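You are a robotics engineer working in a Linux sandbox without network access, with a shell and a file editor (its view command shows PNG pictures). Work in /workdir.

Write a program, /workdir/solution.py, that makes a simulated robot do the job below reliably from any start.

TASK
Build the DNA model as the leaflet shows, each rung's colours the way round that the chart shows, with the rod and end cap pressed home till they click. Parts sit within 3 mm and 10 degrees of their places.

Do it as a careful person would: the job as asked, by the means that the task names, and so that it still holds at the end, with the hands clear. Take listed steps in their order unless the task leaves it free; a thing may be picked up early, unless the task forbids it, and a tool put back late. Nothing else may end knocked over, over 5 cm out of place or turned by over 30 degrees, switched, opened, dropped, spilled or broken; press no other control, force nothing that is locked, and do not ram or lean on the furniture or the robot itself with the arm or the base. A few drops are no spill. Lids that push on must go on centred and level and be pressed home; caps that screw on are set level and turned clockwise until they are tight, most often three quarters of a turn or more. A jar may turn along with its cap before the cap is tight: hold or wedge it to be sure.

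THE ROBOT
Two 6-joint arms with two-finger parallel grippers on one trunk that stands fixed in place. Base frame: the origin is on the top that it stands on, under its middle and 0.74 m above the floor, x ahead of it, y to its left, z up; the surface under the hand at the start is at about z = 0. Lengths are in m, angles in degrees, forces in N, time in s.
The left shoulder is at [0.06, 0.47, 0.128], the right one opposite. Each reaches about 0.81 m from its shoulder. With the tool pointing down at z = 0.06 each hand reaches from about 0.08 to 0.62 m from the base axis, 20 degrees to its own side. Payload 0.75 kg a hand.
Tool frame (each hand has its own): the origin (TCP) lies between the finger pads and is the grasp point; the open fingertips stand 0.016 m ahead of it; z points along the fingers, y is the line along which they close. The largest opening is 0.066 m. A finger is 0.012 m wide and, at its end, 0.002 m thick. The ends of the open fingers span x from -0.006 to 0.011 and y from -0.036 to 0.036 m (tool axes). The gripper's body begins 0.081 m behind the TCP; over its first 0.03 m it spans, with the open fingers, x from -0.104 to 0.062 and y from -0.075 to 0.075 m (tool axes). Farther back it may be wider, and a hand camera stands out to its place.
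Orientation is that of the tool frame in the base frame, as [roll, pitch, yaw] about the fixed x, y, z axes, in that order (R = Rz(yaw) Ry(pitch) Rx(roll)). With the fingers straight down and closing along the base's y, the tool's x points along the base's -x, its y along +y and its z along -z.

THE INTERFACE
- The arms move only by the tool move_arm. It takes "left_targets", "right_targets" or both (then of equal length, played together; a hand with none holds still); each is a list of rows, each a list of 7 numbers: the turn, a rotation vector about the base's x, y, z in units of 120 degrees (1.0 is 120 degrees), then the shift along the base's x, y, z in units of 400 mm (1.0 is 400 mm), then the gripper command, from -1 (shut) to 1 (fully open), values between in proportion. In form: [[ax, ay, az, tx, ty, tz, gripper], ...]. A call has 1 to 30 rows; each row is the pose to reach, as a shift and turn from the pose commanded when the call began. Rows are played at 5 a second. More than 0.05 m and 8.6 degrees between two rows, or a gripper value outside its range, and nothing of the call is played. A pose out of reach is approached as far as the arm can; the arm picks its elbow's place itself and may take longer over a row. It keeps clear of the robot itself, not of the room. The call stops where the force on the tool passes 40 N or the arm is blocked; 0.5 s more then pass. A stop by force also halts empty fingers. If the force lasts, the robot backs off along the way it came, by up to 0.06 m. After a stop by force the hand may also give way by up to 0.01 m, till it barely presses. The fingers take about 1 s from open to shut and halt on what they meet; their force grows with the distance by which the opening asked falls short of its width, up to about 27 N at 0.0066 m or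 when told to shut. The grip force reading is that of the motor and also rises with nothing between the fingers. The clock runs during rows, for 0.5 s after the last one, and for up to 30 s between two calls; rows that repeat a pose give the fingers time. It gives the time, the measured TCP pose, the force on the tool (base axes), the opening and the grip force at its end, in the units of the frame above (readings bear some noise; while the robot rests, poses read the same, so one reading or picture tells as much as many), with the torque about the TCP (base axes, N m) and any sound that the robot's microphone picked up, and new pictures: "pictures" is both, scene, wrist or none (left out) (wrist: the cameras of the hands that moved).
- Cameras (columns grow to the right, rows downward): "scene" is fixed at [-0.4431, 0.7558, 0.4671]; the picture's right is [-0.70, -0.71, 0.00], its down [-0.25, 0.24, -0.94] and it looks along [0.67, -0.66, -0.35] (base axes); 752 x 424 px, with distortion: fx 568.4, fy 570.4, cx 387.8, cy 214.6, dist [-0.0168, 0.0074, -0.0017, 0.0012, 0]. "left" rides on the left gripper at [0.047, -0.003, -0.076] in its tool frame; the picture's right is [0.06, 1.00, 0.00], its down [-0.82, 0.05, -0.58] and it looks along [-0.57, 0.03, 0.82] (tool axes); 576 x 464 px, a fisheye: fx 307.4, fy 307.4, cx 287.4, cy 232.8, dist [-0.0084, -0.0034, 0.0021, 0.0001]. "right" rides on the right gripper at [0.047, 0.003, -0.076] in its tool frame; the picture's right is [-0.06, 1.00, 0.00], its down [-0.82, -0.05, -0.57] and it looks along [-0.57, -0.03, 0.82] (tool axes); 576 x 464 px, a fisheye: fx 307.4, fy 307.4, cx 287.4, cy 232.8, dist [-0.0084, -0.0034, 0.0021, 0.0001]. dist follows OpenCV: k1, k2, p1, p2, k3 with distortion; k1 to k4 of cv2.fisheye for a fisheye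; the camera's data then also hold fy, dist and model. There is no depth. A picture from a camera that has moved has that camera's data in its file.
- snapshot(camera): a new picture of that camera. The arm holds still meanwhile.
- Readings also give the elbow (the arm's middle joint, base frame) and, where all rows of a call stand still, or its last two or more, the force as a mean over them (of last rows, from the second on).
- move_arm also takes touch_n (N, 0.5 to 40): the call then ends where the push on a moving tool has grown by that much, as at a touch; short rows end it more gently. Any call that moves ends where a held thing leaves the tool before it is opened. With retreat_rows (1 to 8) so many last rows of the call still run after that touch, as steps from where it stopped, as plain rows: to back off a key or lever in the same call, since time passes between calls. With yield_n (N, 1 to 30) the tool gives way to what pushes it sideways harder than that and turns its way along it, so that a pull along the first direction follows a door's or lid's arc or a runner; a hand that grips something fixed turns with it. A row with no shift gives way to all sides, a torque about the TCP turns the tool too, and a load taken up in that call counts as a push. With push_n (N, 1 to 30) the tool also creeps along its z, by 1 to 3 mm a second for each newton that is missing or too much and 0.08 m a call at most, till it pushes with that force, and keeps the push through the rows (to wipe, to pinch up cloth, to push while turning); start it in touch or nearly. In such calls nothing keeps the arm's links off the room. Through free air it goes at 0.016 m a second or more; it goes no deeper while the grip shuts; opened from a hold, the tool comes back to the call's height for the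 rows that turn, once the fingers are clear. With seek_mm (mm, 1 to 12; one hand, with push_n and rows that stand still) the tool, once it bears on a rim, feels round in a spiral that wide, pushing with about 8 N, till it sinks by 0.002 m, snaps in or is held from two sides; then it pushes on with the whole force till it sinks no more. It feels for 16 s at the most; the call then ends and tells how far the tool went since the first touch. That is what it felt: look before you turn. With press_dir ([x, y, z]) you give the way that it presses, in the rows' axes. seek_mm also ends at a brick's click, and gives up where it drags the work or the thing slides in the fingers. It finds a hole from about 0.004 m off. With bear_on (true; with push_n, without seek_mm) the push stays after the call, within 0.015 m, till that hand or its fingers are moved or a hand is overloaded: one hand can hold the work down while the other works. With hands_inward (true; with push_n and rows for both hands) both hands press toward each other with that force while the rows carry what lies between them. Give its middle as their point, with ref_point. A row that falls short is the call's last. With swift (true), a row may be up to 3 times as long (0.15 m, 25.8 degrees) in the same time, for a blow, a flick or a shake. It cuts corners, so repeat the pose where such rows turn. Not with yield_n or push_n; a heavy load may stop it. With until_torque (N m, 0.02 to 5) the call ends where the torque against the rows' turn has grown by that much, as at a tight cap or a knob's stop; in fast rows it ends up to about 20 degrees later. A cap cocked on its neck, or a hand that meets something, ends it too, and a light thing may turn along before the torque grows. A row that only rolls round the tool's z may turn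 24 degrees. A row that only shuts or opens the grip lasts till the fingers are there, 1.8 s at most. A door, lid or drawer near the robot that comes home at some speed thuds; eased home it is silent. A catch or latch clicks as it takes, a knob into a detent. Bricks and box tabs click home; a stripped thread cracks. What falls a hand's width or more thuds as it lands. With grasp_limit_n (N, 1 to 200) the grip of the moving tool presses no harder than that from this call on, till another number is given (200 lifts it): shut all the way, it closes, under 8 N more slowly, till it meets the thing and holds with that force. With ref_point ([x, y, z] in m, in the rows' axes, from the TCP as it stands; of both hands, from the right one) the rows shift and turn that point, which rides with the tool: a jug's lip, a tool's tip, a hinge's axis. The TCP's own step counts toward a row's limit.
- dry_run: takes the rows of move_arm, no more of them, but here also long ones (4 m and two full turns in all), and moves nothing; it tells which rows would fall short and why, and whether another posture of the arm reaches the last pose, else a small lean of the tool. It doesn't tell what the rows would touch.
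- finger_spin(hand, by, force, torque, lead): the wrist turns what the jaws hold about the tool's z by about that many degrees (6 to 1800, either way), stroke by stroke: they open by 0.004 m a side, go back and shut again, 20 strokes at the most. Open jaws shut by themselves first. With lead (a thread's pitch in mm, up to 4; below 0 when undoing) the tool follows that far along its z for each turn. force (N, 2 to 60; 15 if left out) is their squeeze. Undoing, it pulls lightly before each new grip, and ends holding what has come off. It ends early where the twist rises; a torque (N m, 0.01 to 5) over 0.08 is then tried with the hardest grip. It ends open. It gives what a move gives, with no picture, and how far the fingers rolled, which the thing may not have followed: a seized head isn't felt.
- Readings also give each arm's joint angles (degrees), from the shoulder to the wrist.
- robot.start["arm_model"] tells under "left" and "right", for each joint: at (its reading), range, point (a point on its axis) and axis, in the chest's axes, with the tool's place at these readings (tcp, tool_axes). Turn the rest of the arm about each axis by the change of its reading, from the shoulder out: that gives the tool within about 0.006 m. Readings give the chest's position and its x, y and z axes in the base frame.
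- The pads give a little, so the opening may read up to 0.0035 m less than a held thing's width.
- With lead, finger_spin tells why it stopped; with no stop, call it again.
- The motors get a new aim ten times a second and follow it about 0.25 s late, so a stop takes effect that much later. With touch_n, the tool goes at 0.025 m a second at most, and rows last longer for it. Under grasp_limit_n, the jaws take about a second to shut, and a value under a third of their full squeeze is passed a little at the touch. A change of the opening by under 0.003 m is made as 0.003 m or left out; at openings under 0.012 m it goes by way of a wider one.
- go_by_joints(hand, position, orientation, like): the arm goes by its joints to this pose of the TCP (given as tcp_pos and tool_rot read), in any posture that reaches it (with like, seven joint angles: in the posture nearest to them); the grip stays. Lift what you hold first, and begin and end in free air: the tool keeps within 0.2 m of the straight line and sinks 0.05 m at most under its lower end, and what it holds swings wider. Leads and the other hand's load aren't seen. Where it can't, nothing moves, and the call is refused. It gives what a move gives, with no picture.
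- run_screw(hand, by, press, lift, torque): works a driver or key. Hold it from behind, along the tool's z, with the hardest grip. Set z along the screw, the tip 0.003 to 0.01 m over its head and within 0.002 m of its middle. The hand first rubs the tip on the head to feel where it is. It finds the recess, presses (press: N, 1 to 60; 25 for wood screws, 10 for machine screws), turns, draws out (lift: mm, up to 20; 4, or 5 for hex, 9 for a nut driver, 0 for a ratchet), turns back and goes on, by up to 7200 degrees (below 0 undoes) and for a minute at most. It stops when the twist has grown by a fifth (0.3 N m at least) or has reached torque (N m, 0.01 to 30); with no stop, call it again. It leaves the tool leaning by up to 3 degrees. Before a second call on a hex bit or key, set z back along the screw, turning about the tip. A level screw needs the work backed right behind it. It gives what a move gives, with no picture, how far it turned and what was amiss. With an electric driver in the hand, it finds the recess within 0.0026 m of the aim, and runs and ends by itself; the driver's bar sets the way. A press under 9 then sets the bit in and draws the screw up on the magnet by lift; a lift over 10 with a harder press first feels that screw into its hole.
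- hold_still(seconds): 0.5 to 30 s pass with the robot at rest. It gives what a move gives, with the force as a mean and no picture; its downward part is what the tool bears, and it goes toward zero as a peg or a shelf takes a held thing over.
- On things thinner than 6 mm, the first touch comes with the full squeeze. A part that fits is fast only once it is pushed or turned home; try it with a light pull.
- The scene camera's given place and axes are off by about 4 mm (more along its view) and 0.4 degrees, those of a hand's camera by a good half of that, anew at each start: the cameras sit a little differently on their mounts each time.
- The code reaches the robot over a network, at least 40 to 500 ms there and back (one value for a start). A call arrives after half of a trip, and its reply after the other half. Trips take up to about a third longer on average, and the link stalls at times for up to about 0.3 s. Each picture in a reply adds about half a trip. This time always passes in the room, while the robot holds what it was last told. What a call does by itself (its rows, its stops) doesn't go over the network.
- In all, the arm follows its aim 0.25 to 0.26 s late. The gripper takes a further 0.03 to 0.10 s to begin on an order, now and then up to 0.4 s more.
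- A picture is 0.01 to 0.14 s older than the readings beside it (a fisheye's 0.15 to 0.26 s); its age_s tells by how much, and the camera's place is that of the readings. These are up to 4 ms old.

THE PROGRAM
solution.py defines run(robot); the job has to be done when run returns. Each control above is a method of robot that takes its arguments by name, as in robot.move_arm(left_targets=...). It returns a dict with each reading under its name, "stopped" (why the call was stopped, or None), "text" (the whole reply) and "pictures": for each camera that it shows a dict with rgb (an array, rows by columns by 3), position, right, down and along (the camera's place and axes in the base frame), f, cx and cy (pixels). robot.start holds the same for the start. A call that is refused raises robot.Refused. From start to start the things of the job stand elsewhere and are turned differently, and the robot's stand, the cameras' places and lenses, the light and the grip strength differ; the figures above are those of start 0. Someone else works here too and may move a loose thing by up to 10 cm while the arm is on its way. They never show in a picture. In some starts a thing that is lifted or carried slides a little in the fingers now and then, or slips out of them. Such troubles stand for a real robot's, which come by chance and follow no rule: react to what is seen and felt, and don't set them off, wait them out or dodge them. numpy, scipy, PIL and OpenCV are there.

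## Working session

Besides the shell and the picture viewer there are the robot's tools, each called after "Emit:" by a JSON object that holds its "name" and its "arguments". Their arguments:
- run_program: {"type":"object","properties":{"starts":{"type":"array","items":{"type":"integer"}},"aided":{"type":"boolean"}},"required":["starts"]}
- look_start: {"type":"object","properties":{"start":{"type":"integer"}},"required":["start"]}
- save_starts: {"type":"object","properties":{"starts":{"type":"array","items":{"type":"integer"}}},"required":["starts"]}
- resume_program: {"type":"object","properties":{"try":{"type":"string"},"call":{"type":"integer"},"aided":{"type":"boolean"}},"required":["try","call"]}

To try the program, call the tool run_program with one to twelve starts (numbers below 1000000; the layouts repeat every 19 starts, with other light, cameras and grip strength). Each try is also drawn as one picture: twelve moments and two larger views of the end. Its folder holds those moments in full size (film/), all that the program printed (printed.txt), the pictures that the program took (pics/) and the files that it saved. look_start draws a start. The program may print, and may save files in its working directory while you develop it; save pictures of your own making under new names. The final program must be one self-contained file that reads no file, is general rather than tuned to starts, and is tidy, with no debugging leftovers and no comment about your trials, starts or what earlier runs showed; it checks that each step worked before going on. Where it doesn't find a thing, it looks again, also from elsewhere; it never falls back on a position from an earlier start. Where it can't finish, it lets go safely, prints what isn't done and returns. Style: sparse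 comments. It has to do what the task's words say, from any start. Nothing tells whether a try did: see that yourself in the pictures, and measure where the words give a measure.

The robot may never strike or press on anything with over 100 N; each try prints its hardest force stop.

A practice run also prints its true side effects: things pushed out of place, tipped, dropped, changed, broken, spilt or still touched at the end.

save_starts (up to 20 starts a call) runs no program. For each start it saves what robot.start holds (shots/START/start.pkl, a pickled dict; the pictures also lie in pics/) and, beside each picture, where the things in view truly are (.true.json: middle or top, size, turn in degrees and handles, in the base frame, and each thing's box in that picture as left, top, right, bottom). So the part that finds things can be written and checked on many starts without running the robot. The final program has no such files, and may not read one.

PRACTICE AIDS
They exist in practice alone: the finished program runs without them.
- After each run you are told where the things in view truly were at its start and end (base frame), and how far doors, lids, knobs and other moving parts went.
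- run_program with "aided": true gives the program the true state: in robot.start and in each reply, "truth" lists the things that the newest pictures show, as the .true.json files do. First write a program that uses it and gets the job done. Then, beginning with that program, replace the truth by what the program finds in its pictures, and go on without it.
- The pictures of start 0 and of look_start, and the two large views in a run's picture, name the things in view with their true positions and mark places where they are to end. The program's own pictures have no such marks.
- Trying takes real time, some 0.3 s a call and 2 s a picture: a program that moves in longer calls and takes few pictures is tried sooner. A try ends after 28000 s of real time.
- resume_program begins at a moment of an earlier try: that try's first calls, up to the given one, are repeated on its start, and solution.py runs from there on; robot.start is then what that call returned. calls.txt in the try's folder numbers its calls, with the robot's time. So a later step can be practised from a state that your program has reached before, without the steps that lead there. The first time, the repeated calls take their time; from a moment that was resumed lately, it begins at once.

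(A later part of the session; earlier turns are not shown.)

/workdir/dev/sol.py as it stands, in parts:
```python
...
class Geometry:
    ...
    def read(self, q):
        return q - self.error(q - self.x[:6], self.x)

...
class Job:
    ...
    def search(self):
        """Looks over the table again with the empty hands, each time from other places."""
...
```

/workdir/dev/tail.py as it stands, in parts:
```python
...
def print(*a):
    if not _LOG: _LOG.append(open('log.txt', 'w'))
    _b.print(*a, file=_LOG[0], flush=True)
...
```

```bash
cd /workdir; ls runs | grep -E '^06[01]' | tr '\n' ' '; echo; grep -vE 'REPLY|glide' runs/061_start313/log.txt | cut -c1-200 | tail -70
```

```text
060_start20523 060_start312 060_start313 060_start314 060_start315 060_start316 060_start317 060_start318 060_start350017 060_start4711 060_start77001 060_start912345 061_start313 061_start315 061_start350017 
wall -0.644
locate foot 1.06
  ways [[5.15, 0.74], [5.79, 0.93]]
locate holder 0.85
  ways [[4.2, 0.83], [3.06, 0.79]]
calibration 116 0.23506996274422726
   moved red [0.345 0.297 0.   ] False
TRUE foot [0.281, -0.059] -178 | 
STEP 0 plate after call 50 t 97
  plan plate ends 15 merit 3
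  move plate right (0, 90, (0, 0, 24)) [ 0.26  -0.413  0.026] [ 0.278 -0.014  0.011] True
   53 fit holder share 0.91 89 [-0.6  0.1 -0.  -0.   0.  -0.1]
   opening 0.0018 [-0.6  0.4  1.4  0.3 -0.4 -0.1]
   62 fit foot share 0.94 186 [ 0.9 -0.5 -0.2 -0.   0.  -0.2]
   62 fit plate share 0.90 56 [-1.2 -0.3 -0.1  0.2 -0.1 -0.1]
   HOLD plate True [ 0.5 -0.4  1.4 -0.2 -0.4 -0.1]
   stir 1.5 [0.8 0.2 6.3]
   stir 2.5 [2.2 1.6 6.3]
   stir 3.5 [2.3 2.3 6.5]
   SINK plate [-1.2  4.5  0.9]
   SINK plate [-0.3  4.6  3.5]
   SINK plate [0.4 4.6 3. ]
   78 fit foot share 0.91 228 [-0.5 -0.7  0.4  0.   0.1  0.2]
   78 fit plate share 0.84 0 [ 1.3  1.7 -1.  -6.3  0.1  0.2]
   78 fit plate share 0.18 0 [ 2.9  0.9 -3.5  6.8  2.4  0.5]
   78 fit plate share 0.82 0 [ 1.2  0.5 -1.  -8.5  0.1  0.2]
   78 fit plate share 0.75 0 [ 0.1  1.1  2.9 -1.  -0.2  0.1]
   78 fit plate share 0.85 0 [ 1.7  0.6 -0.9 -8.2 -1.3 -1.3]
   78 fit plate share 0.85 0 [ 1.2  2.6 -0.7 -4.1  0.4  0.5]
   78 fit plate share 0.81 0 [ 0.6  0.2 -0.5 -8.1  1.7  1.9]
   THERE plate 0.215 0.227
   CHECK plate [ 1.2  2.6 -0.7 -4.1  0.4  0.5] False
TRUE foot [0.281, -0.059] -178 | 
STEP 1 rod after call 78 t 163
  plan rod ends 15 merit 20
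  move rod right (0, 44, (0, 0, 42)) [ 0.332 -0.41   0.008] [ 0.28  -0.059  0.012] True
   80 fit holder share 0.44 75 [-1.1 -1.  -0.1  0.   0.   0.5]
   opening 0.0086 [-0.2  0.7  0.5  0.  -0.  -0.5]
   88 fit foot share 0.81 88 [-0.2  1.   0.  -0.   0.   0.3]
   88 fit rod share 0.84 41 [ 0.8 -0.2  0.   0.3 -0.  -0. ]
   HOLD rod True [-0.8 -0.4 -0.1 -0.2 -0.  -0.2]
   stir 1.5 [-1.2  2.8  5.8]
   stir 2.5 [0.5 2.1 5.6]
   stir 3.5 [2.1 1.2 5.1]
   SINK rod [2.6 1.4 4.1]
   101 fit foot share 0.80 80 [ 0.   0.1  0.1 -0.  -0.  -0. ]
   101 fit rod share 0.98 51 [-11.1  -0.4   1.2  -0.5  15.3  -0. ]
   HOLD rod True [-0.6 -0.5 -0.1  0.1 15.3  0.2]
   SINK rod [ 0.8 -0.8 -1.2]
   SINK rod [ 1.2 -0.9 -1.5]
   SINK rod [ 1.3 -0.8  2. ]
   press 3 [ 0.1 -0.3 -0.9] [-0.2 -0.2  0.4] [-0.8  2.1  6.3] lead [ 0.04  0.9   0.24  1.08 -0.46 -0.29] tq [-0.   1.3  0.8  0.3 -0.4  0. ] False
   press 6 [ 0.1 -0.3 -1.1] [-0.1 -0.2  0.3] [-0.4  0.  11.2] lead [ 0.07  1.39  0.23  1.79 -0.86 -0.31] tq [-0.   2.6  1.6  0.6 -0.8  0. ] False
   press 9 [-0.3 -0.6 -2.3] [ 0.1  0.4 -0. ] [-1.7 -2.6 13.5] lead [ 0.14  1.77  0.37  1.79 -0.94 -0.36] tq [-0.   3.9  2.4  0.9 -1.2  0. ] True
   118 fit foot share 0.84 120 [-1.2  0.  -0.7  0.   0.   0.1]
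   118 fit rod share 0.74 0 [-0.2 -0.  -1.   0.1 -0.7 -0. ]
   THERE rod 0.162 0.179
   CHECK rod [-0.2 -0.  -1.   0.1 -0.7 -0. ] True
TRUE foot [0.281, -0.059] -178 | cen:z12,a161,t0,d0
STEP 2 spacer after call 118 t 228
END foot [0.281, -0.059] -178 | cen:z12,a161,t0,d0
```

```bash
cd /workdir; cat src/a_geom.py | sed -n 1,200p; sed -n 1,120p src/g_plan.py
```

```text
"""Builds the DNA model: name plate, rod, spacer, twelve rungs and end cap."""
from contextlib import suppress
from copy import copy
from itertools import islice

import cv2
import numpy as np
from scipy import ndimage
from scipy.spatial.transform import Rotation

MM, DEG = 1e-3, np.pi / 180
SIDES, DOWN = {'left': 1, 'right': -1}, np.array([0, 0, -1])
CIRCLE = np.array([(np.cos(a), np.sin(a), 0) for a in np.arange(16) * np.pi / 8])


class Trouble(Exception):
    """A step did not work."""


# A fit on a poor picture may also fail in its arithmetic.
FAILURES = (Trouble, ValueError, cv2.error)


# ---------------------------------------------------------------- poses and kinematics

def rx(a):
    c, s = np.cos(a), np.sin(a)
    return np.array([[1, 0, 0], [0, c, -s], [0, s, c]])


def ry(a):
    c, s = np.cos(a), np.sin(a)
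    return np.array([[c, 0, s], [0, 1, 0], [-s, 0, c]])


def rz(a):
    c, s = np.cos(a), np.sin(a)
    return np.array([[c, -s, 0], [s, c, 0], [0, 0, 1]])


def pose(R=np.eye(3), p=(0, 0, 0)):
    T = np.eye(4)
    T[:3, :3], T[:3, 3] = R, p
    return T


def shift(x=0., y=0., z=0.):
    return pose(p=(x, y, z))


def turn(a):
    return pose(rz(a))


def inv(T):
    return pose(T[:3, :3].T, -T[:3, :3].T @ T[:3, 3])


def twist(x):
    return pose(cv2.Rodrigues(np.array(x[3:], float))[0], x[:3])


def untwist(T):
    return np.r_[T[:3, 3], Rotation.from_matrix(T[:3, :3]).as_rotvec()]


def move(T, P):
    return np.asarray(P) @ T[:3, :3].T + T[:3, 3]


def norm(v):
    return np.linalg.norm(v, axis=-1)


def unit(v):
    return v / np.maximum(norm(v), 1e-12)[..., None]


def wrap(a, period=2 * np.pi):
    return (a + period / 2) % period - period / 2


def yaw(T):
    return np.arctan2(T[1, 0], T[0, 0])


def tilt(T):
    return np.arccos(np.clip(T[2, 2], -1, 1))


def on_table(T):
    return pose(rz(yaw(T)), T[:3, 3] * (1, 1, 0))


def apart(A, B):
    return norm(A[:3, 3] - B[:3, 3]), np.arccos(np.clip(((A[:3, :3] * B[:3, :3]).sum() - 1) / 2, -1, 1))


def between(A, B, f):
    R = Rotation.from_rotvec(untwist(B @ inv(A))[3:] * f).as_matrix()
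    return pose(R @ A[:3, :3], A[:3, 3] + f * (B[:3, 3] - A[:3, 3]))


def hand(heading, pitch, p, camera_up=True):
    """Tool pose that points along the heading and so far below level, closing level."""
    R = rz(heading) @ ry(pitch + np.pi / 2)
    return pose(R @ rz(np.pi) if camera_up else R, p)


UPPER_ARM, FOREARM, WRIST = np.array([.05955, 0, .3]), .3, .1997
Q_LOW = np.array([-170, -95, 20, -170, 12, -171]) * DEG
Q_HIGH = np.array([170, 67, 164, 170, 122, 171]) * DEG


def shoulder(side):
    return np.array([.06, .47 * SIDES[side], .128])


def chain(side, q):
    """Joint places, joint axes and tool pose."""
    R1 = rz(q[0])
    R2 = R1 @ ry(q[1])
    R3 = R2 @ ry(q[2])
    R5 = R3 @ rz(q[3]) @ ry(q[4])
    top = shoulder(side)
    elbow = top + R2 @ UPPER_ARM
    wrist = elbow + R3[:, 2] * FOREARM
    places = np.array([top, top, elbow, wrist, wrist, wrist])
    axes = np.array([R1[:, 2], R2[:, 1], R3[:, 1], R3[:, 2], R5[:, 1], R5[:, 2]])
    return places, axes, pose(R5 @ rz(q[5]), wrist + R5[:, 2] * WRIST)


def fk(side, q):
    return chain(side, q)[2]


def ik(side, T):
    """Elbow-up joint angles; a pose beyond reach gives a stretched elbow."""
    w = T[:3, 3] - T[:3, 2] * WRIST - shoulder(side)
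    upper, crank = norm(UPPER_ARM), np.arctan2(UPPER_ARM[0], UPPER_ARM[2])
    bend = np.arccos(np.clip((w @ w - upper ** 2 - FOREARM ** 2) / (2 * upper * FOREARM), -1, 1))
    q0, q2 = np.arctan2(w[1], w[0]), bend + crank
    q1 = np.arctan2(norm(w[:2]), w[2]) - np.arctan2(FOREARM * np.sin(bend), upper + FOREARM * np.cos(bend)) - crank
    M = (rz(q0) @ ry(q1 + q2)).T @ T[:3, :3]
    return np.array([q0, q1, q2, np.arctan2(M[1, 2], M[0, 2]), np.arccos(np.clip(M[2, 2], -1, 1)),
                     np.arctan2(M[2, 1], -M[2, 0])])


def from_base(q):
    """How much nearer to its own arm's base the robot lets the hand come."""
    corners = [(0, .025, 0), (0, -.025, 0), (0, .05, -.09), (0, -.05, -.09), (-.09, 0, -.14)]
    w = move(fk('left', q), corners) - shoulder('left')
    return norm(np.c_[w[:, :2], np.maximum(w[:, 2], 0)]).min() - .13


def gravity(side, q):
    """Rough torque of the arm's own weight on each joint."""
    places, axes, T = chain(side, q)
    centres = np.array([(places[1] + places[2]) / 2, (places[2] + places[3]) / 2, move(T, (-.01, 0, -.12))])
    weights = np.array([8., 7, 8]) * (np.arange(3) >= np.array([0, 0, 1, 2, 2, 2])[:, None])
    arm = weights @ centres - weights.sum(1)[:, None] * places
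    return axes[:, 1] * arm[:, 0] - axes[:, 0] * arm[:, 1]


class Geometry:
    """Where tool and camera truly are for given readings: joint offsets, sag and the camera's mount."""

    def __init__(self, side, mount):
        self.side, self.nominal = side, mount
        self.guess = np.r_[[0] * 6, 0, .05 * DEG, .25 * DEG, .5 * DEG, [0] * 6]
        self.spread = np.r_[np.array([1, 1, 1, 3, 2, 3, .1, .2, .5, .6]) * DEG, 2 * MM, 2 * MM, 4 * MM, [.3 * DEG] * 3]
        self.x = self.guess.copy()

    def error(self, q, x):
        return x[:6] + np.r_[0, x[6:10], 0] * gravity(self.side, q)

    def true(self, q):
        return q + self.error(q, self.x)

    def read(self, q):
        return q - self.error(q - self.x[:6], self.x)

    def mount(self):
        return self.nominal @ twist(self.x[10:])

    def camera(self, q, change=0):
        x = self.x + change
        return fk(self.side, q + self.error(q, x)) @ self.nominal @ twist(x[10:])


# ---------------------------------------------------------------- grips and ways

def surface(*corners):
    axes = [np.linspace(a, b, (b - a) // 13 + 2) for a, b in zip(corners[:3], corners[3:])]
    P = np.stack(np.meshgrid(*axes), -1).reshape(-1, 3)
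    return P[((P == P.min(0)) | (P == P.max(0))).any(1)] * MM


PALM = np.vstack([surface(40, -12, -90, 62, 12, -69), surface(-35, -75, -111, 35, 75, -81),
                  surface(-108, -25, -140, -30, 25, -81), surface(-35, -35, -240, 35, 35, -111)])
BLADE = np.array([(2.6 + a * np.interp(z, (-56, -34, 16), (31, 23, 5.3)), b * np.interp(z, (-34, 16), (20, 2)), z)
                  for z in np.linspace(16, -81, 11) for a in (-1, 0, 1) for b in (0, 1)]) * MM
PINCH = np.array([2.6, 0, 9]) * MM
BACK = shift(z=-60 * MM)

# How many turns of a part are alike.
SYMMETRY = dict(red=1, yellow=1, spacer=2, cap=24, plate=2, rod=24)


class Grip:
    """The tool's pose on a part, the width between the fingers, and how much speaks against it."""

    def __init__(self, heading, pitch, point, width, cost, play=22, roll=0):
        tool = hand(heading * DEG, pitch * DEG, (0, 0, 0)) @ shift(*-PINCH)
        self.T = pose(rx(roll * DEG), np.array(point) * MM) @ tool
        self.width, self.gape, self.cost = width * MM, (width + play) * MM, cost * DEG
        self.name = (heading, pitch, point) #dbg

    def fits(self, opening):
        return abs(opening + MM - self.width) < min(3.5 * MM, .55 * self.width)


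def both_ways(heading, pitch, *more):
    """One grip with the camera on either side."""
    return [Grip(heading, pitch, *more), Grip(heading + 180, 180 - pitch, *more)]


def rung_grips(s):
    """Grips on one half of a rung, for any way that it may lie: by the bar's sides, by its faces and by the bead."""
    sides = [both_ways(90 - s * 90, pitch, (s * 27, 0, z), 17.6, 0, 16)
             for pitch, z in ((68, 10), (90, 10), (250, 5), (270, 5), (290, 5))]
    faces = [both_ways(0, pitch, (s * x, s * 5, 7.2), 12.3, 0, 14, -s * 90)
             for x, pitch in ((27, 90), (-27, 57), (-27, 123))]
    bead = [both_ways(-s * 90, pitch, (s * 47.5, s * 18, z), 14, 10)
            for pitch, z in ((-25, 16), (0, 16), (25, 16), (68, 17), (90, 17), (270, 12), (295, 12))]
    return sum(sides + faces + bead, [])


def hub_grips(pitches, headings):
    return [Grip(h, pitch, (0, 0, 12.5), 28, cost) for pitch in pitches for h, cost in headings]


# At a pitch of 48 degrees the camera just clears the rod, and the palm just clears the table.
# Turned the negative way from the bar, a finger opens close over a bead.
ALONG_BAR = [(end + a, cost) for end in (0, 180)
             for a, cost in ((4, 0), (11, 1), (-4, 2), (-11, 3), (17, 5), (-17, 6), (24, 14), (-24, 14))]
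ALL_ROUND = [(a, 0) for a in range(0, 180, 12)]
FITTING = dict(red=hub_grips([48], ALONG_BAR), yellow=hub_grips([48], ALONG_BAR), spacer=hub_grips([48], ALL_ROUND),
               cap=[Grip(0, pitch, (0, 0, 15), 24, (90 - pitch) / 5) for pitch in (90, 75, 65, 55, 47)],
               rod=[Grip(0, pitch, (0, 0, z), 10, (44 - pitch) / 2) for pitch, z in ((44, 42), (38, 65), (30, 90))],
               plate=[Grip(0, pitch, (x, 0, 24), 3, abs(90 - pitch) / 10 + abs(x) / 8)
                      for pitch in (125, 117, 112, 107, 99, 90, 75, 60, 48) for x in (0, -12, 12, -22, 22)])
# A rung that lies close along an arm's base can only be taken by a bead.
RUNG_GRIPS = hub_grips([90, 75, 60, 48], ALONG_BAR) + [
    Grip(a - s * 90, pitch, (s * 47.5, s * 16.5, 17), 14, 25) for s in (1, -1) for a in (-20, 0, 20) for pitch in (52, 68)]
CARRYING = dict(FITTING, red=RUNG_GRIPS, yellow=RUNG_GRIPS, spacer=hub_grips([90, 70, 50], ALL_ROUND[::2]))
# A fallen part is taken aslant, so that the hand can swing over to the other side.
ASLANT = [(0, 51, 13), (180, 141, 13), (0, 0, 9), (180, 180, 9), (180, 231, 8), (0, 321, 8)]
BY_THE_END = [Grip(90 - s * 90, pitch, (s * 27, 0, 5), 17.6, 0, 38) for s in (1, -1) for pitch in (224, 228)]
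BY_THE_EDGE = [Grip(heading, 90 + s * lean, (-s * 27, s * 5, 7.2), 12.3, 0, 14, -s * 90)
               for s in (1, -1) for heading, lean in ((0, 0), (0, -20), (180, 0), (180, 20))]
TURNING = {kind: [Grip(heading, pitch, (0, 0, z), width, 0) for heading, pitch, z in ASLANT]
           for kind, width in (('cap', 24), ('spacer', 28))} | dict.fromkeys(PAIRS, BY_THE_END + BY_THE_EDGE)
# Where there is no room for that, it is first moved aside as it lies.
SHIFTING = {kind: both_ways(0, 0, (0, 0, length / 2), length, 0, 16, 90) + [Grip(0, 270, (0, 0, 6), width, 0, 16)]
            for kind, width, length in (('cap', 24, 22), ('spacer', 28, 18))}
SHIFTING |= dict.fromkeys(PAIRS, rung_grips(1) + rung_grips(-1))
# The ways to lay a part down, the best first, each with the grips that are to turn it further.
RESTS = ({kind: [(UPRIGHT, []), (LYING, TURNING[kind][:2]), (OVERTURNED, TURNING[kind][4:])] for kind in ('cap', 'spacer')}
         | dict.fromkeys(PAIRS, [(rest, []) for rest in [UPRIGHT] + LEANING] + [(OVERTURNED, BY_THE_END)]
                         + [(rest, BY_THE_EDGE) for rest in ON_EDGE])
         | dict(plate=[(UPRIGHT, [])], rod=[(LYING, [])]))


def raised(T, height):
    return shift(z=height) @ T


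def body(side, q, width, cargo=np.zeros((0, 3))):
    """Points of a hand, its forearm and what it carries."""
    places, _, T = chain(side, q)
    finger = BLADE + (0, width / 2, 0)
    forearm = np.linspace(places[2], places[3], 16)[:, None] + 30 * MM * CIRCLE[::4] - (0, 0, 30 * MM)
    return np.vstack([move(T, np.vstack([PALM, finger, finger * (1, -1, 1), cargo])), *forearm])


def points_of(kind):
    return outline(SHAPES[kind], np.ones(3))[0]


class Space:
    """The room that is free above the table, with a tight and a wide margin."""

    def __init__(self, room, skip=()):
        self.tight, self.wide = room.heights(4 * MM, skip), room.heights(16 * MM, skip)

    @staticmethod
    def gap(heights, P):
        return (P[:, 2] - heights[cell(P)]).min()

    def ease(self, arm, T, width, rise):
        """Room left in the joints to work at a pose, to back off from it and to lift; below 0 where it can't be."""
        poses = [T @ BACK, T] + [raised(T, z) for z in np.linspace(0, rise, int(rise / .09) + 2)[1:]]
        qs, room = [], 15 * DEG
        for P in poses:
            qs.append(ik(arm.side, P))
            room = min(room, arm.leeway(qs[-1]))
            if room < 0 or T[1, 3] * SIDES[arm.side] < -.22:
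```

```bash
cd /workdir; grep -vE 'REPLY' runs/061_start313/log.txt | cut -c1-200 | sed -n 20,60p; ls runs/061_start313; for s in 315 350017; do echo == $s; grep -vE 'REPLY' runs/061_start$s/log.txt | cut -c1-170 | awk '/STEP 0/{f=1} f' | grep -v press | head -90; done
```

```text
   opening 0.0018 [-0.6  0.4  1.4  0.3 -0.4 -0.1]
   glide right 45 [1.4 0.2 0.2] 0.51 [-0.6 -0.9 -3.4] [-0.27 -0.28 -0.33  0.07  0.04 -0.12]
   glide right 120 [-0.8 -0.5 -1.7] 0.26 [ 0.1 -0.3 -3.1] [-0.11 -0.33 -0.17 -0.13  0.03  0.08]
   62 fit foot share 0.94 186 [ 0.9 -0.5 -0.2 -0.   0.  -0.2]
   62 fit plate share 0.90 56 [-1.2 -0.3 -0.1  0.2 -0.1 -0.1]
   HOLD plate True [ 0.5 -0.4  1.4 -0.2 -0.4 -0.1]
   glide right 51 [ 0.1  0.4 -0.6] 0.11 [-3.2 -4.4 -0.9] [-0.26  0.83 -0.33  0.13  0.1  -0.2 ]
   glide right 3 [-0.5 -0.9 -1.9] 0.06 [-3.2 -5.1 -1.4] [-0.25  0.8  -0.13  0.13 -0.1  -0.18]
   glide right 11 [-1.1 -1.7 -3.9] 0.51 [0.3 1.8 1.6] [-0.21  0.83  0.33  0.1  -0.1  -0.14]
   glide right 9 [-0.   0.8  0.7] 0.12 [0.4 0.  1.4] [-0.19  0.83  0.26  0.13 -0.08 -0.14]
   glide right 3 [-0.3  0.6  1.5] 0.25 [-0.7  1.   1.4] [-0.12  0.76  0.33  0.12 -0.1  -0.14]
   glide right 8 [-0.8 -0.2 -6.3] 0.19 [-1.8 -4.3 10.8] [-0.06  1.06  1.17  0.15 -1.27 -0.26]
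   stir 1.5 [0.8 0.2 6.3]
   stir 2.5 [2.2 1.6 6.3]
   stir 3.5 [2.3 2.3 6.5]
   SINK plate [-1.2  4.5  0.9]
   glide right 8 [ 0.3 -4.6 -3.5] 0.6 [-1.2  2.2  1.6] [-0.53  0.37  1.33 -0.13 -0.36 -0.25]
   SINK plate [-0.3  4.6  3.5]
   glide right 6 [-0.4 -4.6 -3. ] 0.8 [ 2.5  9.1 -1.8] [-0.45 -0.95  1.13 -0.14  0.   -0.25]
   SINK plate [0.4 4.6 3. ]
   glide right 60 [-0.4 -1.1 -0.5] 0.15 [-0.2  0.6 -2.5] [-0.06 -0.83 -0.12  0.02 -0.02 -0.19]
   78 fit foot share 0.91 228 [-0.5 -0.7  0.4  0.   0.1  0.2]
   78 fit plate share 0.84 0 [ 1.3  1.7 -1.  -6.3  0.1  0.2]
   78 fit plate share 0.18 0 [ 2.9  0.9 -3.5  6.8  2.4  0.5]
   78 fit plate share 0.82 0 [ 1.2  0.5 -1.  -8.5  0.1  0.2]
   78 fit plate share 0.75 0 [ 0.1  1.1  2.9 -1.  -0.2  0.1]
   78 fit plate share 0.85 0 [ 1.7  0.6 -0.9 -8.2 -1.3 -1.3]
   78 fit plate share 0.85 0 [ 1.2  2.6 -0.7 -4.1  0.4  0.5]
   78 fit plate share 0.81 0 [ 0.6  0.2 -0.5 -8.1  1.7  1.9]
   THERE plate 0.215 0.227
   CHECK plate [ 1.2  2.6 -0.7 -4.1  0.4  0.5] False
TRUE foot [0.281, -0.059] -178 | 
STEP 1 rod after call 78 t 163
  plan rod ends 15 merit 20
  move rod right (0, 44, (0, 0, 42)) [ 0.332 -0.41   0.008] [ 0.28  -0.059  0.012] True
   80 fit holder share 0.44 75 [-1.1 -1.  -0.1  0.   0.   0.5]
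   glide right 43 [2.1 1.9 1. ] 0.42 [0.8 1.7 2.3] [-0.27  0.44  0.17 -0.13 -0.1  -0.02]
   glide right 7 [ 0.6  0.8 -0.1] 0.21 [-0.9  0.8  1.4] [-0.26  0.44  0.12 -0.13 -0.1   0.2 ]
   glide right 5 [-0.2 -0.4 -0.3] 0.17 [-0.1  0.6  2.1] [-0.24  0.45  0.33 -0.13 -0.08  0.2 ]
   glide right 4 [ 0.3  0.1 -0.4] 0.29 [1.5 1.5 2.1] [-0.27  0.45  0.33 -0.13 -0.1   0.2 ]
   opening 0.0086 [-0.2  0.7  0.5  0.  -0.  -0.5]
calls.txt
ck00.pkl
ck01.pkl
ck02.pkl
film
film.png
log.txt
ov053_v.jpg
ov062_v.jpg
ov078_v.jpg
ov080_v.jpg
ov088_v.jpg
ov101_v.jpg
ov118_v.jpg
pics
printed.txt
rec.pkl
solution.py
st053_v.pkl
st062_v.pkl
st078_v.pkl
st080_v.pkl
st088_v.pkl
st101_v.pkl
st118_v.pkl
== 315
STEP 0 plate after call 50 t 94
  plan plate ends 15 merit 13
  move plate right (0, 112, (22, 0, 24)) [ 0.384 -0.434  0.026] [ 0.397 -0.061  0.011] True
   52 fit holder share 0.77 195 [ 1.1 -1.  -0.1 -0.  -0.  -0.1]
   glide right 44 [-0.4 -0.5  1. ] 0.39 [ 0.4 -1.2  2.4] [ 0.17  0.37  0.29  0.13  0.06 -0.2 ]
   glide right 6 [-0.3 -0.1  0.7] 0.22 [-0.1  1.4  3. ] [-0.25  0.41  0.19  0.05  0.05 -0.06]
   glide right 4 [ 0.9 -0.3  0.3] 0.42 [-0.8  0.6 -0.5] [ 0.27  0.44  0.19 -0.13 -0.1   0.2 ]
   glide right 4 [0.6 0.7 0.9] 0.43 [-0.1 -0.7  3.1] [ 0.27  0.38  0.33 -0.12 -0.1   0.16]
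   opening 0.0018 [ 1.1 -0.8  1.   0.3  0.4  0.1]
   glide right 45 [0.2 1.8 0.2] 0.62 [-0.5 -0.3 -1.5] [ 0.05 -0.34 -0.33  0.13  0.1   0.01]
   glide right 100 [-0.7 -0.4 -0. ] 0.26 [ 0.  -0.5 -2.9] [-0.06 -0.41 -0.21 -0.1   0.01  0.17]
   glide right 40 [-2.4 -0.2 -2.7] 0.51 [0.5 1.  1.6] [-0.2   0.83  0.33  0.12 -0.1  -0.01]
   62 fit foot share 0.95 241 [-1.6 -1.4  1.1  0.  -0.  -0.2]
   62 fit plate share 0.91 20 [-0.8 -0.1  1.5 -0.1  1.4  0. ]
   HOLD plate True [ 1.8 -0.1  1.8  0.1  1.8  0. ]
   glide right 50 [-0.   0.3 -0. ] 0.27 [ 4.   3.8 -1.4] [-0.27 -0.72  0.2  -0.1   0.05 -0.18]
   glide right 2 [-0.   0.2  0.9] 0.27 [-3.2 -2.7  0.7] [-0.15  0.79 -0.33 -0.01  0.1   0.01]
   glide right 8 [-0.8  0.6  1.6] 0.43 [-0.4 -0.5  1.1] [ 0.27  0.67  0.33  0.08 -0.1  -0.2 ]
   glide right 4 [-1.2 -0.3 -0.9] 0.16 [0.2 0.  1. ] [ 0.27  0.52  0.33  0.13 -0.1  -0.2 ]
   glide right 5 [-0.1 -0.4  1.4] 0.1 [0.  0.7 2. ] [ 0.23  0.74  0.3   0.13  0.02 -0.2 ]
   glide right 8 [-1.1  0.7 -4.4] 0.6 [-0.1 -2.7  6.8] [ 0.38  1.39  0.15  0.07 -0.    0.12]
   stir 1.5 [ 1.1 -0.7  4.4]
   SINK plate [ 0.8 -2.2  0.1]
   glide right 6 [-1.9  1.2 -2. ] 0.48 [-0.2 -2.8  3.6] [ 0.47  1.13 -0.51  0.04  0.17  0.03]
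   SINK plate [ 1.9 -1.2  2. ]
   glide right 4 [-2.   1.2 -2.9] 0.48 [ 1.3 -2.5  5.8] [ 0.48  1.19 -0.43  0.24  0.23  0.01]
   SINK plate [ 2.  -1.2  2.9]
   glide right 60 [2.4 1.5 1.3] 0.39 [-0.4 -1.  -2.4] [-0.27 -0.65 -0.33 -0.04  0.1   0.08]
   76 fit foot share 0.73 204 [ 1.3  2.3  0.9 -0.  -0.   0.1]
   76 fit plate share 1.00 0 [ 0.4 -0.1 -0.5  0.9 -0.1  0. ]
   76 fit plate share 1.00 0 [ 0.5  0.5 -0.3  2.1 -0.2 -0.1]
   76 fit plate share 1.00 0 [ 0.4 -0.7 -0.7 -0.5  0.   0.1]
   76 fit plate share 1.00 0 [ 0.5  0.5 -0.2  2.3 -0.2 -0. ]
   76 fit plate share 1.00 0 [ 0.5 -0.7 -0.7 -0.4 -0.4 -0.3]
   76 fit plate share 1.00 0 [ 0.5  0.5 -0.2  2.3 -0.3 -0.2]
   76 fit plate share 0.55 0 [  0.6  -1.7   9.5 -13.8   1.4   1.4]
   THERE plate 0.154 0.205
   CHECK plate [ 0.5 -0.7 -0.7 -0.4 -0.4 -0.3] False
TRUE foot [0.44, -0.051] -84 | nam:z11,a180,t0,d45
STEP 1 rod after call 76 t 146
  plan rod ends 15 merit 20
  move rod right (0, 44, (0, 0, 42)) [ 0.456 -0.417  0.008] [ 0.445 -0.056  0.013] True
   78 fit holder share 0.65 64 [ 0.  -0.8 -0.  -0.  -0.   0.1]
   glide right 47 [0.4 1.7 1.1] 0.46 [1.2 0.3 2.3] [-0.21  0.6   0.26 -0.07 -0.1   0.2 ]
   glide right 5 [ 0.2 -0.2  0.8] 0.15 [1.  0.8 2.4] [-0.27  0.63  0.3  -0.13 -0.05  0.16]
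   glide right 5 [-0.1  0.7  0.2] 0.15 [0.6 0.4 1.5] [-0.21  0.66  0.29 -0.13 -0.01  0.2 ]
   glide right 3 [ 0.9 -0.8  0.5] 0.27 [ 0.1 -0.4  0.9] [-0.27  0.59  0.33 -0.13 -0.1   0.13]
   opening 0.0087 [-0.8  0.4  0.5 -0.2  0.5 -0.3]
   glide right 45 [0.3 0.5 0.1] 0.25 [ 0.1 -0.4 -3.4] [-0.17 -0.59 -0.33  0.13  0.1  -0.2 ]
   86 fit foot share 1.00 69 [-0.1 -1.3  0.8  0.   0.  -0.1]
   86 fit rod share 0.64 32 [ 2.1  0.9 -0.   0.7 -1.7 -0. ]
   HOLD rod True [-1.3  0.3 -0.3 -0.5 -1.3 -0.5]
   glide right 50 [-1.7 -1.   0.9] 0.29 [-2.9 -4.7 -1.5] [-0.24  0.65 -0.2   0.13  0.1  -0.17]
   glide right 10 [-1.4 -0.6 -2.6] 0.22 [-0.2  1.1  1.6] [-0.16  0.78  0.33 -0.13 -0.1   0.2 ]
   glide right 12 [-0.2  0.6  0.2] 0.31 [1.1 1.5 1.7] [-0.06  0.8   0.26 -0.13 -0.02  0.11]
   glide right 9 [-0.7 -0.2 -0.2] 0.33 [0.7 0.2 0.8] [ 0.27  0.75  0.33 -0.13 -0.1   0.2 ]
   glide right 5 [-0.7  1.   1.1] 0.33 [1.1 0.9 1.3] [ 0.27  0.78  0.23  0.01 -0.03 -0.05]
   glide right 3 [ 0.2 -0.   0.1] 0.13 [0.2 0.5 0.8] [ 0.22  0.8   0.15  0.13 -0.08 -0.2 ]
   glide right 9 [-0.9 -1.6 -2.7] 0.87 [0.9 0.6 3.3] [ 0.11  0.93  0.27  0.89  0.16 -0.39]
   SINK rod [0.9 1.6 2.7]
   glide right 8 [-1.1 -1.1 -2.2] 0.57 [2.5 2.7 2.6] [-0.27  0.91  0.38  0.65  0.12 -0.18]
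   SINK rod [1.1 1.1 2.2]
   glide right 11 [-1.3 -1.4 -2.8] 0.78 [ 0.2 -0.3  3.6] [-0.27  0.98  0.3   0.68  0.25 -0.3 ]
   SINK rod [1.3 1.4 2.8]
   glide right 60 [ 1.2 -1.2 -1.2] 0.37 [ 2.6  5.5 -2.3] [ 0.16 -0.74  0.33  0.13  0.03 -0.2 ]
   104 fit foot share 0.96 107 [ 0.1 -0.1  0.9 -0.   0.   0. ]
   104 fit rod share 0.48 0 [-0.2 -0.2 -0.5  0.2 -0.4  0. ]
   THERE rod 0.17 0.183
   CHECK rod [-0.2 -0.2 -0.5  0.2 -0.4  0. ] True
TRUE foot [0.44, -0.051] -84 | nam:z11,a180,t0,d45 cen:z12,a75,t0,d0
STEP 2 spacer after call 104 t 188
END foot [0.44, -0.051] -84 | nam:z11,a180,t0,d45 cen:z12,a75,t0,d0
== 350017
STEP 0 plate after call 50 t 110
  plan plate ends 15 merit 11
  move plate right (0, 99, (-22, 0, 24)) [ 0.265 -0.449  0.026] [ 0.304 -0.011  0.011] True
   glide right 101 [0.7 0.3 0.1] 0.15 [ 0.3 -1.3  2.5] [ 0.27  0.37  0.29 -0.12 -0.1  -0.2 ]
   53 fit holder share 0.86 51 [-1.9 -0.3  0.  -0.   0.   0.1]
   glide right 44 [-1.1 -0.6  0.8] 0.41 [ 0.5 -0.2  2. ] [ 0.18  0.23  0.33  0.13 -0.01 -0.13]
   glide right 6 [0.3 0.2 0.5] 0.47 [ 1.4 -0.4  1.8] [-0.27  0.36  0.29  0.13 -0.07 -0.01]
   glide right 4 [0.4 0.2 0.7] 0.33 [0.  1.2 1.6] [-0.2   0.32  0.31  0.1  -0.09 -0.04]
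   glide right 3 [-0.4  0.   0.1] 0.3 [1.3 0.5 2.4] [ 0.27  0.28  0.33 -0.06 -0.1   0.2 ]
   opening 0.0018 [-0.  -0.5  0.6  0.2 -0.3 -0.1]
   glide right 45 [ 3.  -0.9  0.8] 0.14 [-1.2 -0.8 -2.8] [ 0.   -0.18 -0.33 -0.13  0.1   0.13]
   glide right 120 [-0.9  0.6 -1.5] 0.37 [-1.5  0.1 -3.4] [-0.04 -0.33 -0.2  -0.03  0.08  0.2 ]
   62 fit foot share 0.82 105 [ 1.4 -0.9  0.1  0.   0.   0. ]
   62 fit plate share 0.76 37 [ 1.1 -0.8  1.9  0.  -2.9 -0.3]
   HOLD plate True [ 0.  -0.7  1.3 -0.1 -3.2 -0.3]
   glide right 51 [-3.3 -1.6 -2.9] 0.53 [3.9 7.7 0. ] [-0.2  -0.85  0.33  0.13 -0.1  -0.2 ]
   glide right 6 [-0.5  0.9 -0.2] 0.25 [ 3.8  6.3 -0.6] [ 0.27 -0.76  0.18  0.04  0.01 -0.06]
   glide right 9 [0.9 0.5 1.7] 0.27 [-0.5 -0.7  1.5] [ 0.2   0.81  0.27 -0.11 -0.1   0.18]
   glide right 3 [ 0.6 -0.1 -0.6] 0.21 [0.1 1.1 1.5] [ 0.12  0.85  0.33 -0.03 -0.1  -0.13]
   glide right 4 [ 1.4 -0.2  1.4] 0.48 [-1.  -1.2  1.1] [-0.27  0.74  0.33  0.03 -0.1  -0.01]
   glide right 8 [ 0.8 -1.3 -5.9] 0.51 [-0.3 -0.8 11.1] [-0.31  1.37  0.52 -0.25 -0.39 -0.21]
   stir 1.5 [-0.8  1.3  5.9]
   stir 2.5 [-1.2  1.3  6. ]
   stir 3.5 [-1.6  1.1  6.1]
   SINK plate [-0.5 -0.1  5.9]
   glide right 31 [-0.2  1.2  0.8] 0.3 [-0.5  0.3 -2.3] [-0.27 -0.76 -0.33 -0.01  0.1   0.17]
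   74 fit foot share 0.79 90 [-0.1  0.   0.5  0.   0.   0. ]
   74 fit plate share 0.86 43 [ 1.  -0.1  1.7  0.1 -2.6 -0. ]
   HOLD plate True [ 0.1 -0.8  2.  -0.2 -5.8 -0.3]
   glide right 53 [-3.1 -0.  -4.3] 0.62 [ 3.2  6.3 -0.6] [-0.18 -0.75  0.33  0.13 -0.1  -0.2 ]
   glide right 7 [0.7 0.9 1.5] 0.27 [1.2 0.5 1.5] [ 0.26  0.84 -0.03  0.09  0.1  -0.12]
   glide right 8 [1.3 0.4 2.9] 0.42 [-2.  -2.9  0.9] [ 0.22  0.75 -0.16 -0.11 -0.1  -0.14]
   glide right 2 [-0.2 -0.4  0.3] 0.27 [0.4 0.7 2.3] [ 0.19  0.64  0.33 -0.07 -0.1  -0.16]
   glide right 3 [ 0.3 -0.9 -0. ] 0.22 [2.6 4.3 6.2] [ 0.07  0.66  0.32  0.13  0.   -0.2 ]
   glide right 10 [ 0.9 -1.7 -6.7] 0.93 [ 0.8  2.4 11.7] [-0.28  1.58  0.23 -0.41  0.02  0.14]
   stir 1.5 [-0.9  1.7  6.7]
   stir 2.5 [ 0.3 -0.   6.6]
   SINK plate [-0.9 -1.6 -0.9]
   glide right 5 [ 0.2  0.3 -2. ] 0.18 [-0.7 -1.6  2.2] [ 0.32  1.09 -0.38 -0.28 -0.24  0.18]
   SINK plate [-0.2 -0.3  2. ]
   glide right 3 [ 0.2  0.3 -2.8] 0.18 [-0.1 -3.1  7.2] [ 0.32  1.15 -0.32 -0.26 -0.36  0.12]
   SINK plate [-0.2 -0.3  2.8]
   glide right 60 [2.  2.8 2.3] 0.48 [-0.4  0.1 -3. ] [-0.26 -0.71 -0.33 -0.13  0.1   0.2 ]
   89 fit foot share 0.82 149 [-1.5 -1.   0.6  0.   0.1 -0.2]
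   89 fit plate share 0.98 0 [-0.6 -0.1 -1.  -0.5  0.1  0.1]
   89 fit plate share 0.99 0 [-0.6  0.6 -0.8  0.8 -0.   0.1]
   89 fit plate share 0.99 0 [-0.5 -0.9 -1.3 -2.3 -0.1  0. ]
   89 fit plate share 0.99 0 [-0.6  0.6 -0.7  1.   0.   0.1]
   89 fit plate share 0.97 0 [-0.3 -1.  -1.2 -2.3 -0.7 -0.5]
   89 fit plate share 0.99 0 [-0.6  0.6 -0.7  1.1 -0.   0. ]
   89 fit plate share 0.99 0 [-0.7 -0.9 -1.2 -2.3  0.7  0.7]
   THERE plate 0.176 0.197
   CHECK plate [-0.7 -0.9 -1.2 -2.3  0.7  0.7] False
TRUE foot [0.256, -0.023] 107 | nam:z11,a180,t0,d47
STEP 1 rod after call 89 t 205
  plan rod ends 15 merit 19
  move rod right (0, 44, (0, 0, 42)) [ 0.329 -0.48   0.008] [ 0.261 -0.023  0.013] True
   91 fit holder share 0.46 91 [-0.8  0.2 -0.4 -0.1 -0.  -0.6]
   glide right 43 [0.6 1.6 0.5] 0.33 [0.1 0.6 2.3] [-0.22  0.43  0.18  0.06 -0.04  0.14]
   glide right 6 [1.7 1.2 1.2] 0.74 [-1.9  0.6  1.9] [-0.26  0.33  0.12 -0.13 -0.1   0.2 ]
   glide right 5 [-0.5 -0.4 -0.6] 0.21 [0.1 1.  2. ] [-0.27  0.44  0.33 -0.08 -0.1   0.15]
   glide right 4 [-0.5 -0.6  0. ] 0.31 [-0.7  2.5  1.2] [-0.27  0.42  0.29 -0.01 -0.07  0.02]
   opening 0.0086 [-0.2  0.7  0.7 -0.2  0.   0.3]
   glide right 45 [3.1 1.7 0.8] 0.42 [-1.8 -0.9 -2.7] [-0.05 -0.26 -0.33  0.    0.04 -0.09]
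   99 fit foot share 0.94 98 [ 0.4  1.5 -0.6  0.   0.   0. ]
   99 fit rod share 0.75 33 [ 1.1 -0.4  0.   0.4 -0.3  0. ]
   HOLD rod True [-0.8 -0.7  0.  -0.3 -0.3 -0.3]
   glide right 47 [1.4 0.2 1.1] 0.31 [-1.3 -4.2 -0.7] [-0.27  0.67 -0.33  0.13  0.1  -0.2 ]
   glide right 10 [-0.1 -1.8 -2.1] 0.37 [-0.7  0.6  0.5] [-0.27  0.67  0.33 -0.1  -0.07  0.2 ]
   glide right 11 [-0.5  1.1  0.2] 0.35 [ 0.2 -0.1  0.7] [-0.27  0.68  0.27 -0.01 -0.1   0.15]
   glide right 9 [-0.3 -0.3 -0.3] 0.17 [-0.1  1.8  1.2] [-0.26  0.65  0.33 -0.13 -0.1   0.2 ]
   glide right 5 [1.  0.3 1.5] 0.38 [0.  2.3 0.9] [-0.23  0.68  0.24 -0.13  0.07  0.2 ]
   glide right 2 [ 0.   0.7 -0.3] 0.19 [-1.  -0.2 -0.1] [-0.2   0.68  0.21 -0.13  0.03  0.2 ]
   glide right 10 [-1.6 -0.4 -4.4] 0.67 [-2.4 -2.5  6.6] [-0.21  0.98  0.61 -0.01 -0.68  0.11]
   stir 1.5 [1.6 0.4 4.4]
   stir 2.5 [2.  0.1 3.2]
   SINK rod [ 2.1 -0.2  0.5]
   glide right 6 [-2.6 -0.2 -3.9] 0.84 [-1.6 -5.2  4.3] [ 0.44  0.98 -0.24  0.46 -0.16 -0.48]
   SINK rod [2.6 0.2 3.9]
   glide right 13 [-2.  -0.1 -7.3] 1.11 [-2.3 -5.3  8.1] [ 0.2   1.38  0.34  0.66 -0.85 -0.27]
   SINK rod [2.  0.1 7.3]
   glide right 60 [-1.7 -1.2 -1.6] 0.68 [ 0.5  4.6 -1.5] [ 0.27 -0.62  0.33  0.13  0.1  -0.2 ]
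   119 fit foot share 0.97 199 [-0.7 -0.3 -0.9  0.   0.   0.2]
   119 fit rod share 0.60 0 [-0.1  0.  -0.6  0.  -0.2  0. ]
   THERE rod 0.171 0.184
   CHECK rod [-0.1  0.  -0.6  0.  -0.2  0. ] True
TRUE foot [0.256, -0.023] 107 | nam:z11,a180,t0,d47 cen:z12,a228,t0,d0
STEP 2 spacer after call 119 t 263
END foot [0.256, -0.023] 107 | nam:z11,a180,t0,d47 cen:z12,a228,t0,d0
```

View /workdir/runs/061_start313/ov062_v.jpg

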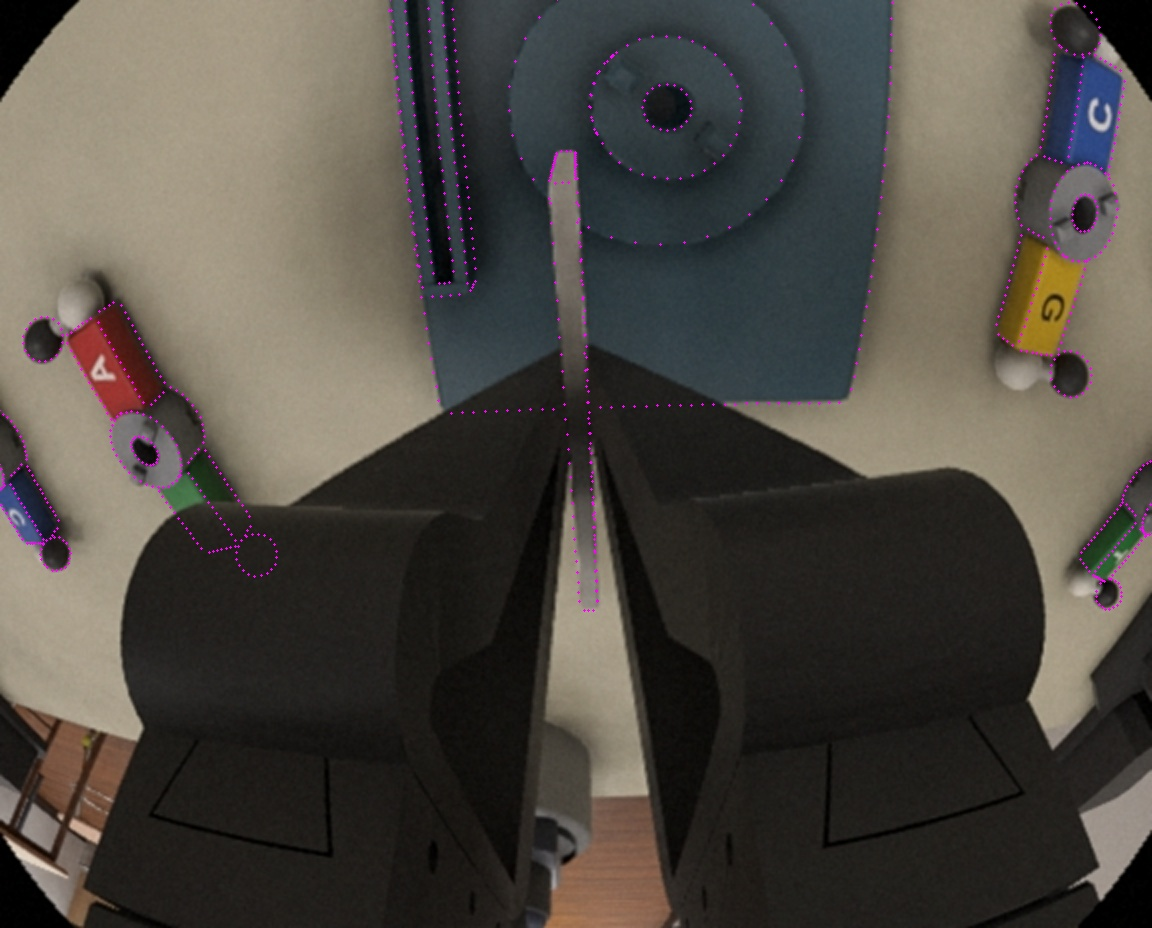

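```bash
cd /workdir; cat > dev/ins.py <<'E'
"""Statistics of the plate's and rod's insertion."""
import glob,re,sys,collections
C=collections.defaultdict(collections.Counter)
for pat in sys.argv[1:]:
  for f in sorted(glob.glob('/workdir/runs/%s_start*/log.txt'%pat)):
    L=open(f).read()
    for k,kind in ((0,'plate'),(1,'rod')):
        m=re.search(r'STEP %d .*?(?=STEP %d|\Z)'%(k,k+1),L,re.S)
        if not m or 'HOLD' not in m[0]: continue
        s=m[0]
        C[kind+' aims'][s.count('HOLD')]+=1
        first=s.split('SINK')[0]
        C[kind+' stirs first'][first.count('stir')]+=1
        C[kind+' checks'][s.count('CHECK')]+=1
for k,v in C.items(): print(k,sorted(v.items()))
E
python3 dev/ins.py '04?' '05?'; python3 dev/ins.py '03?'
```

```text
plate aims [(1, 91), (2, 15), (3, 1)]
plate stirs first [(0, 66), (1, 25), (2, 4), (3, 12)]
plate checks [(1, 96), (2, 10), (3, 1)]
rod aims [(1, 96), (2, 8), (3, 2)]
rod stirs first [(0, 75), (1, 11), (2, 6), (3, 14)]
rod checks [(0, 1), (1, 105)]
plate aims [(1, 14)]
plate stirs first [(0, 9), (1, 3), (3, 2)]
plate checks [(1, 13), (4, 1)]
rod aims [(1, 13), (2, 1)]
rod stirs first [(0, 9), (1, 2), (2, 1), (3, 2)]
rod checks [(1, 14)]
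```

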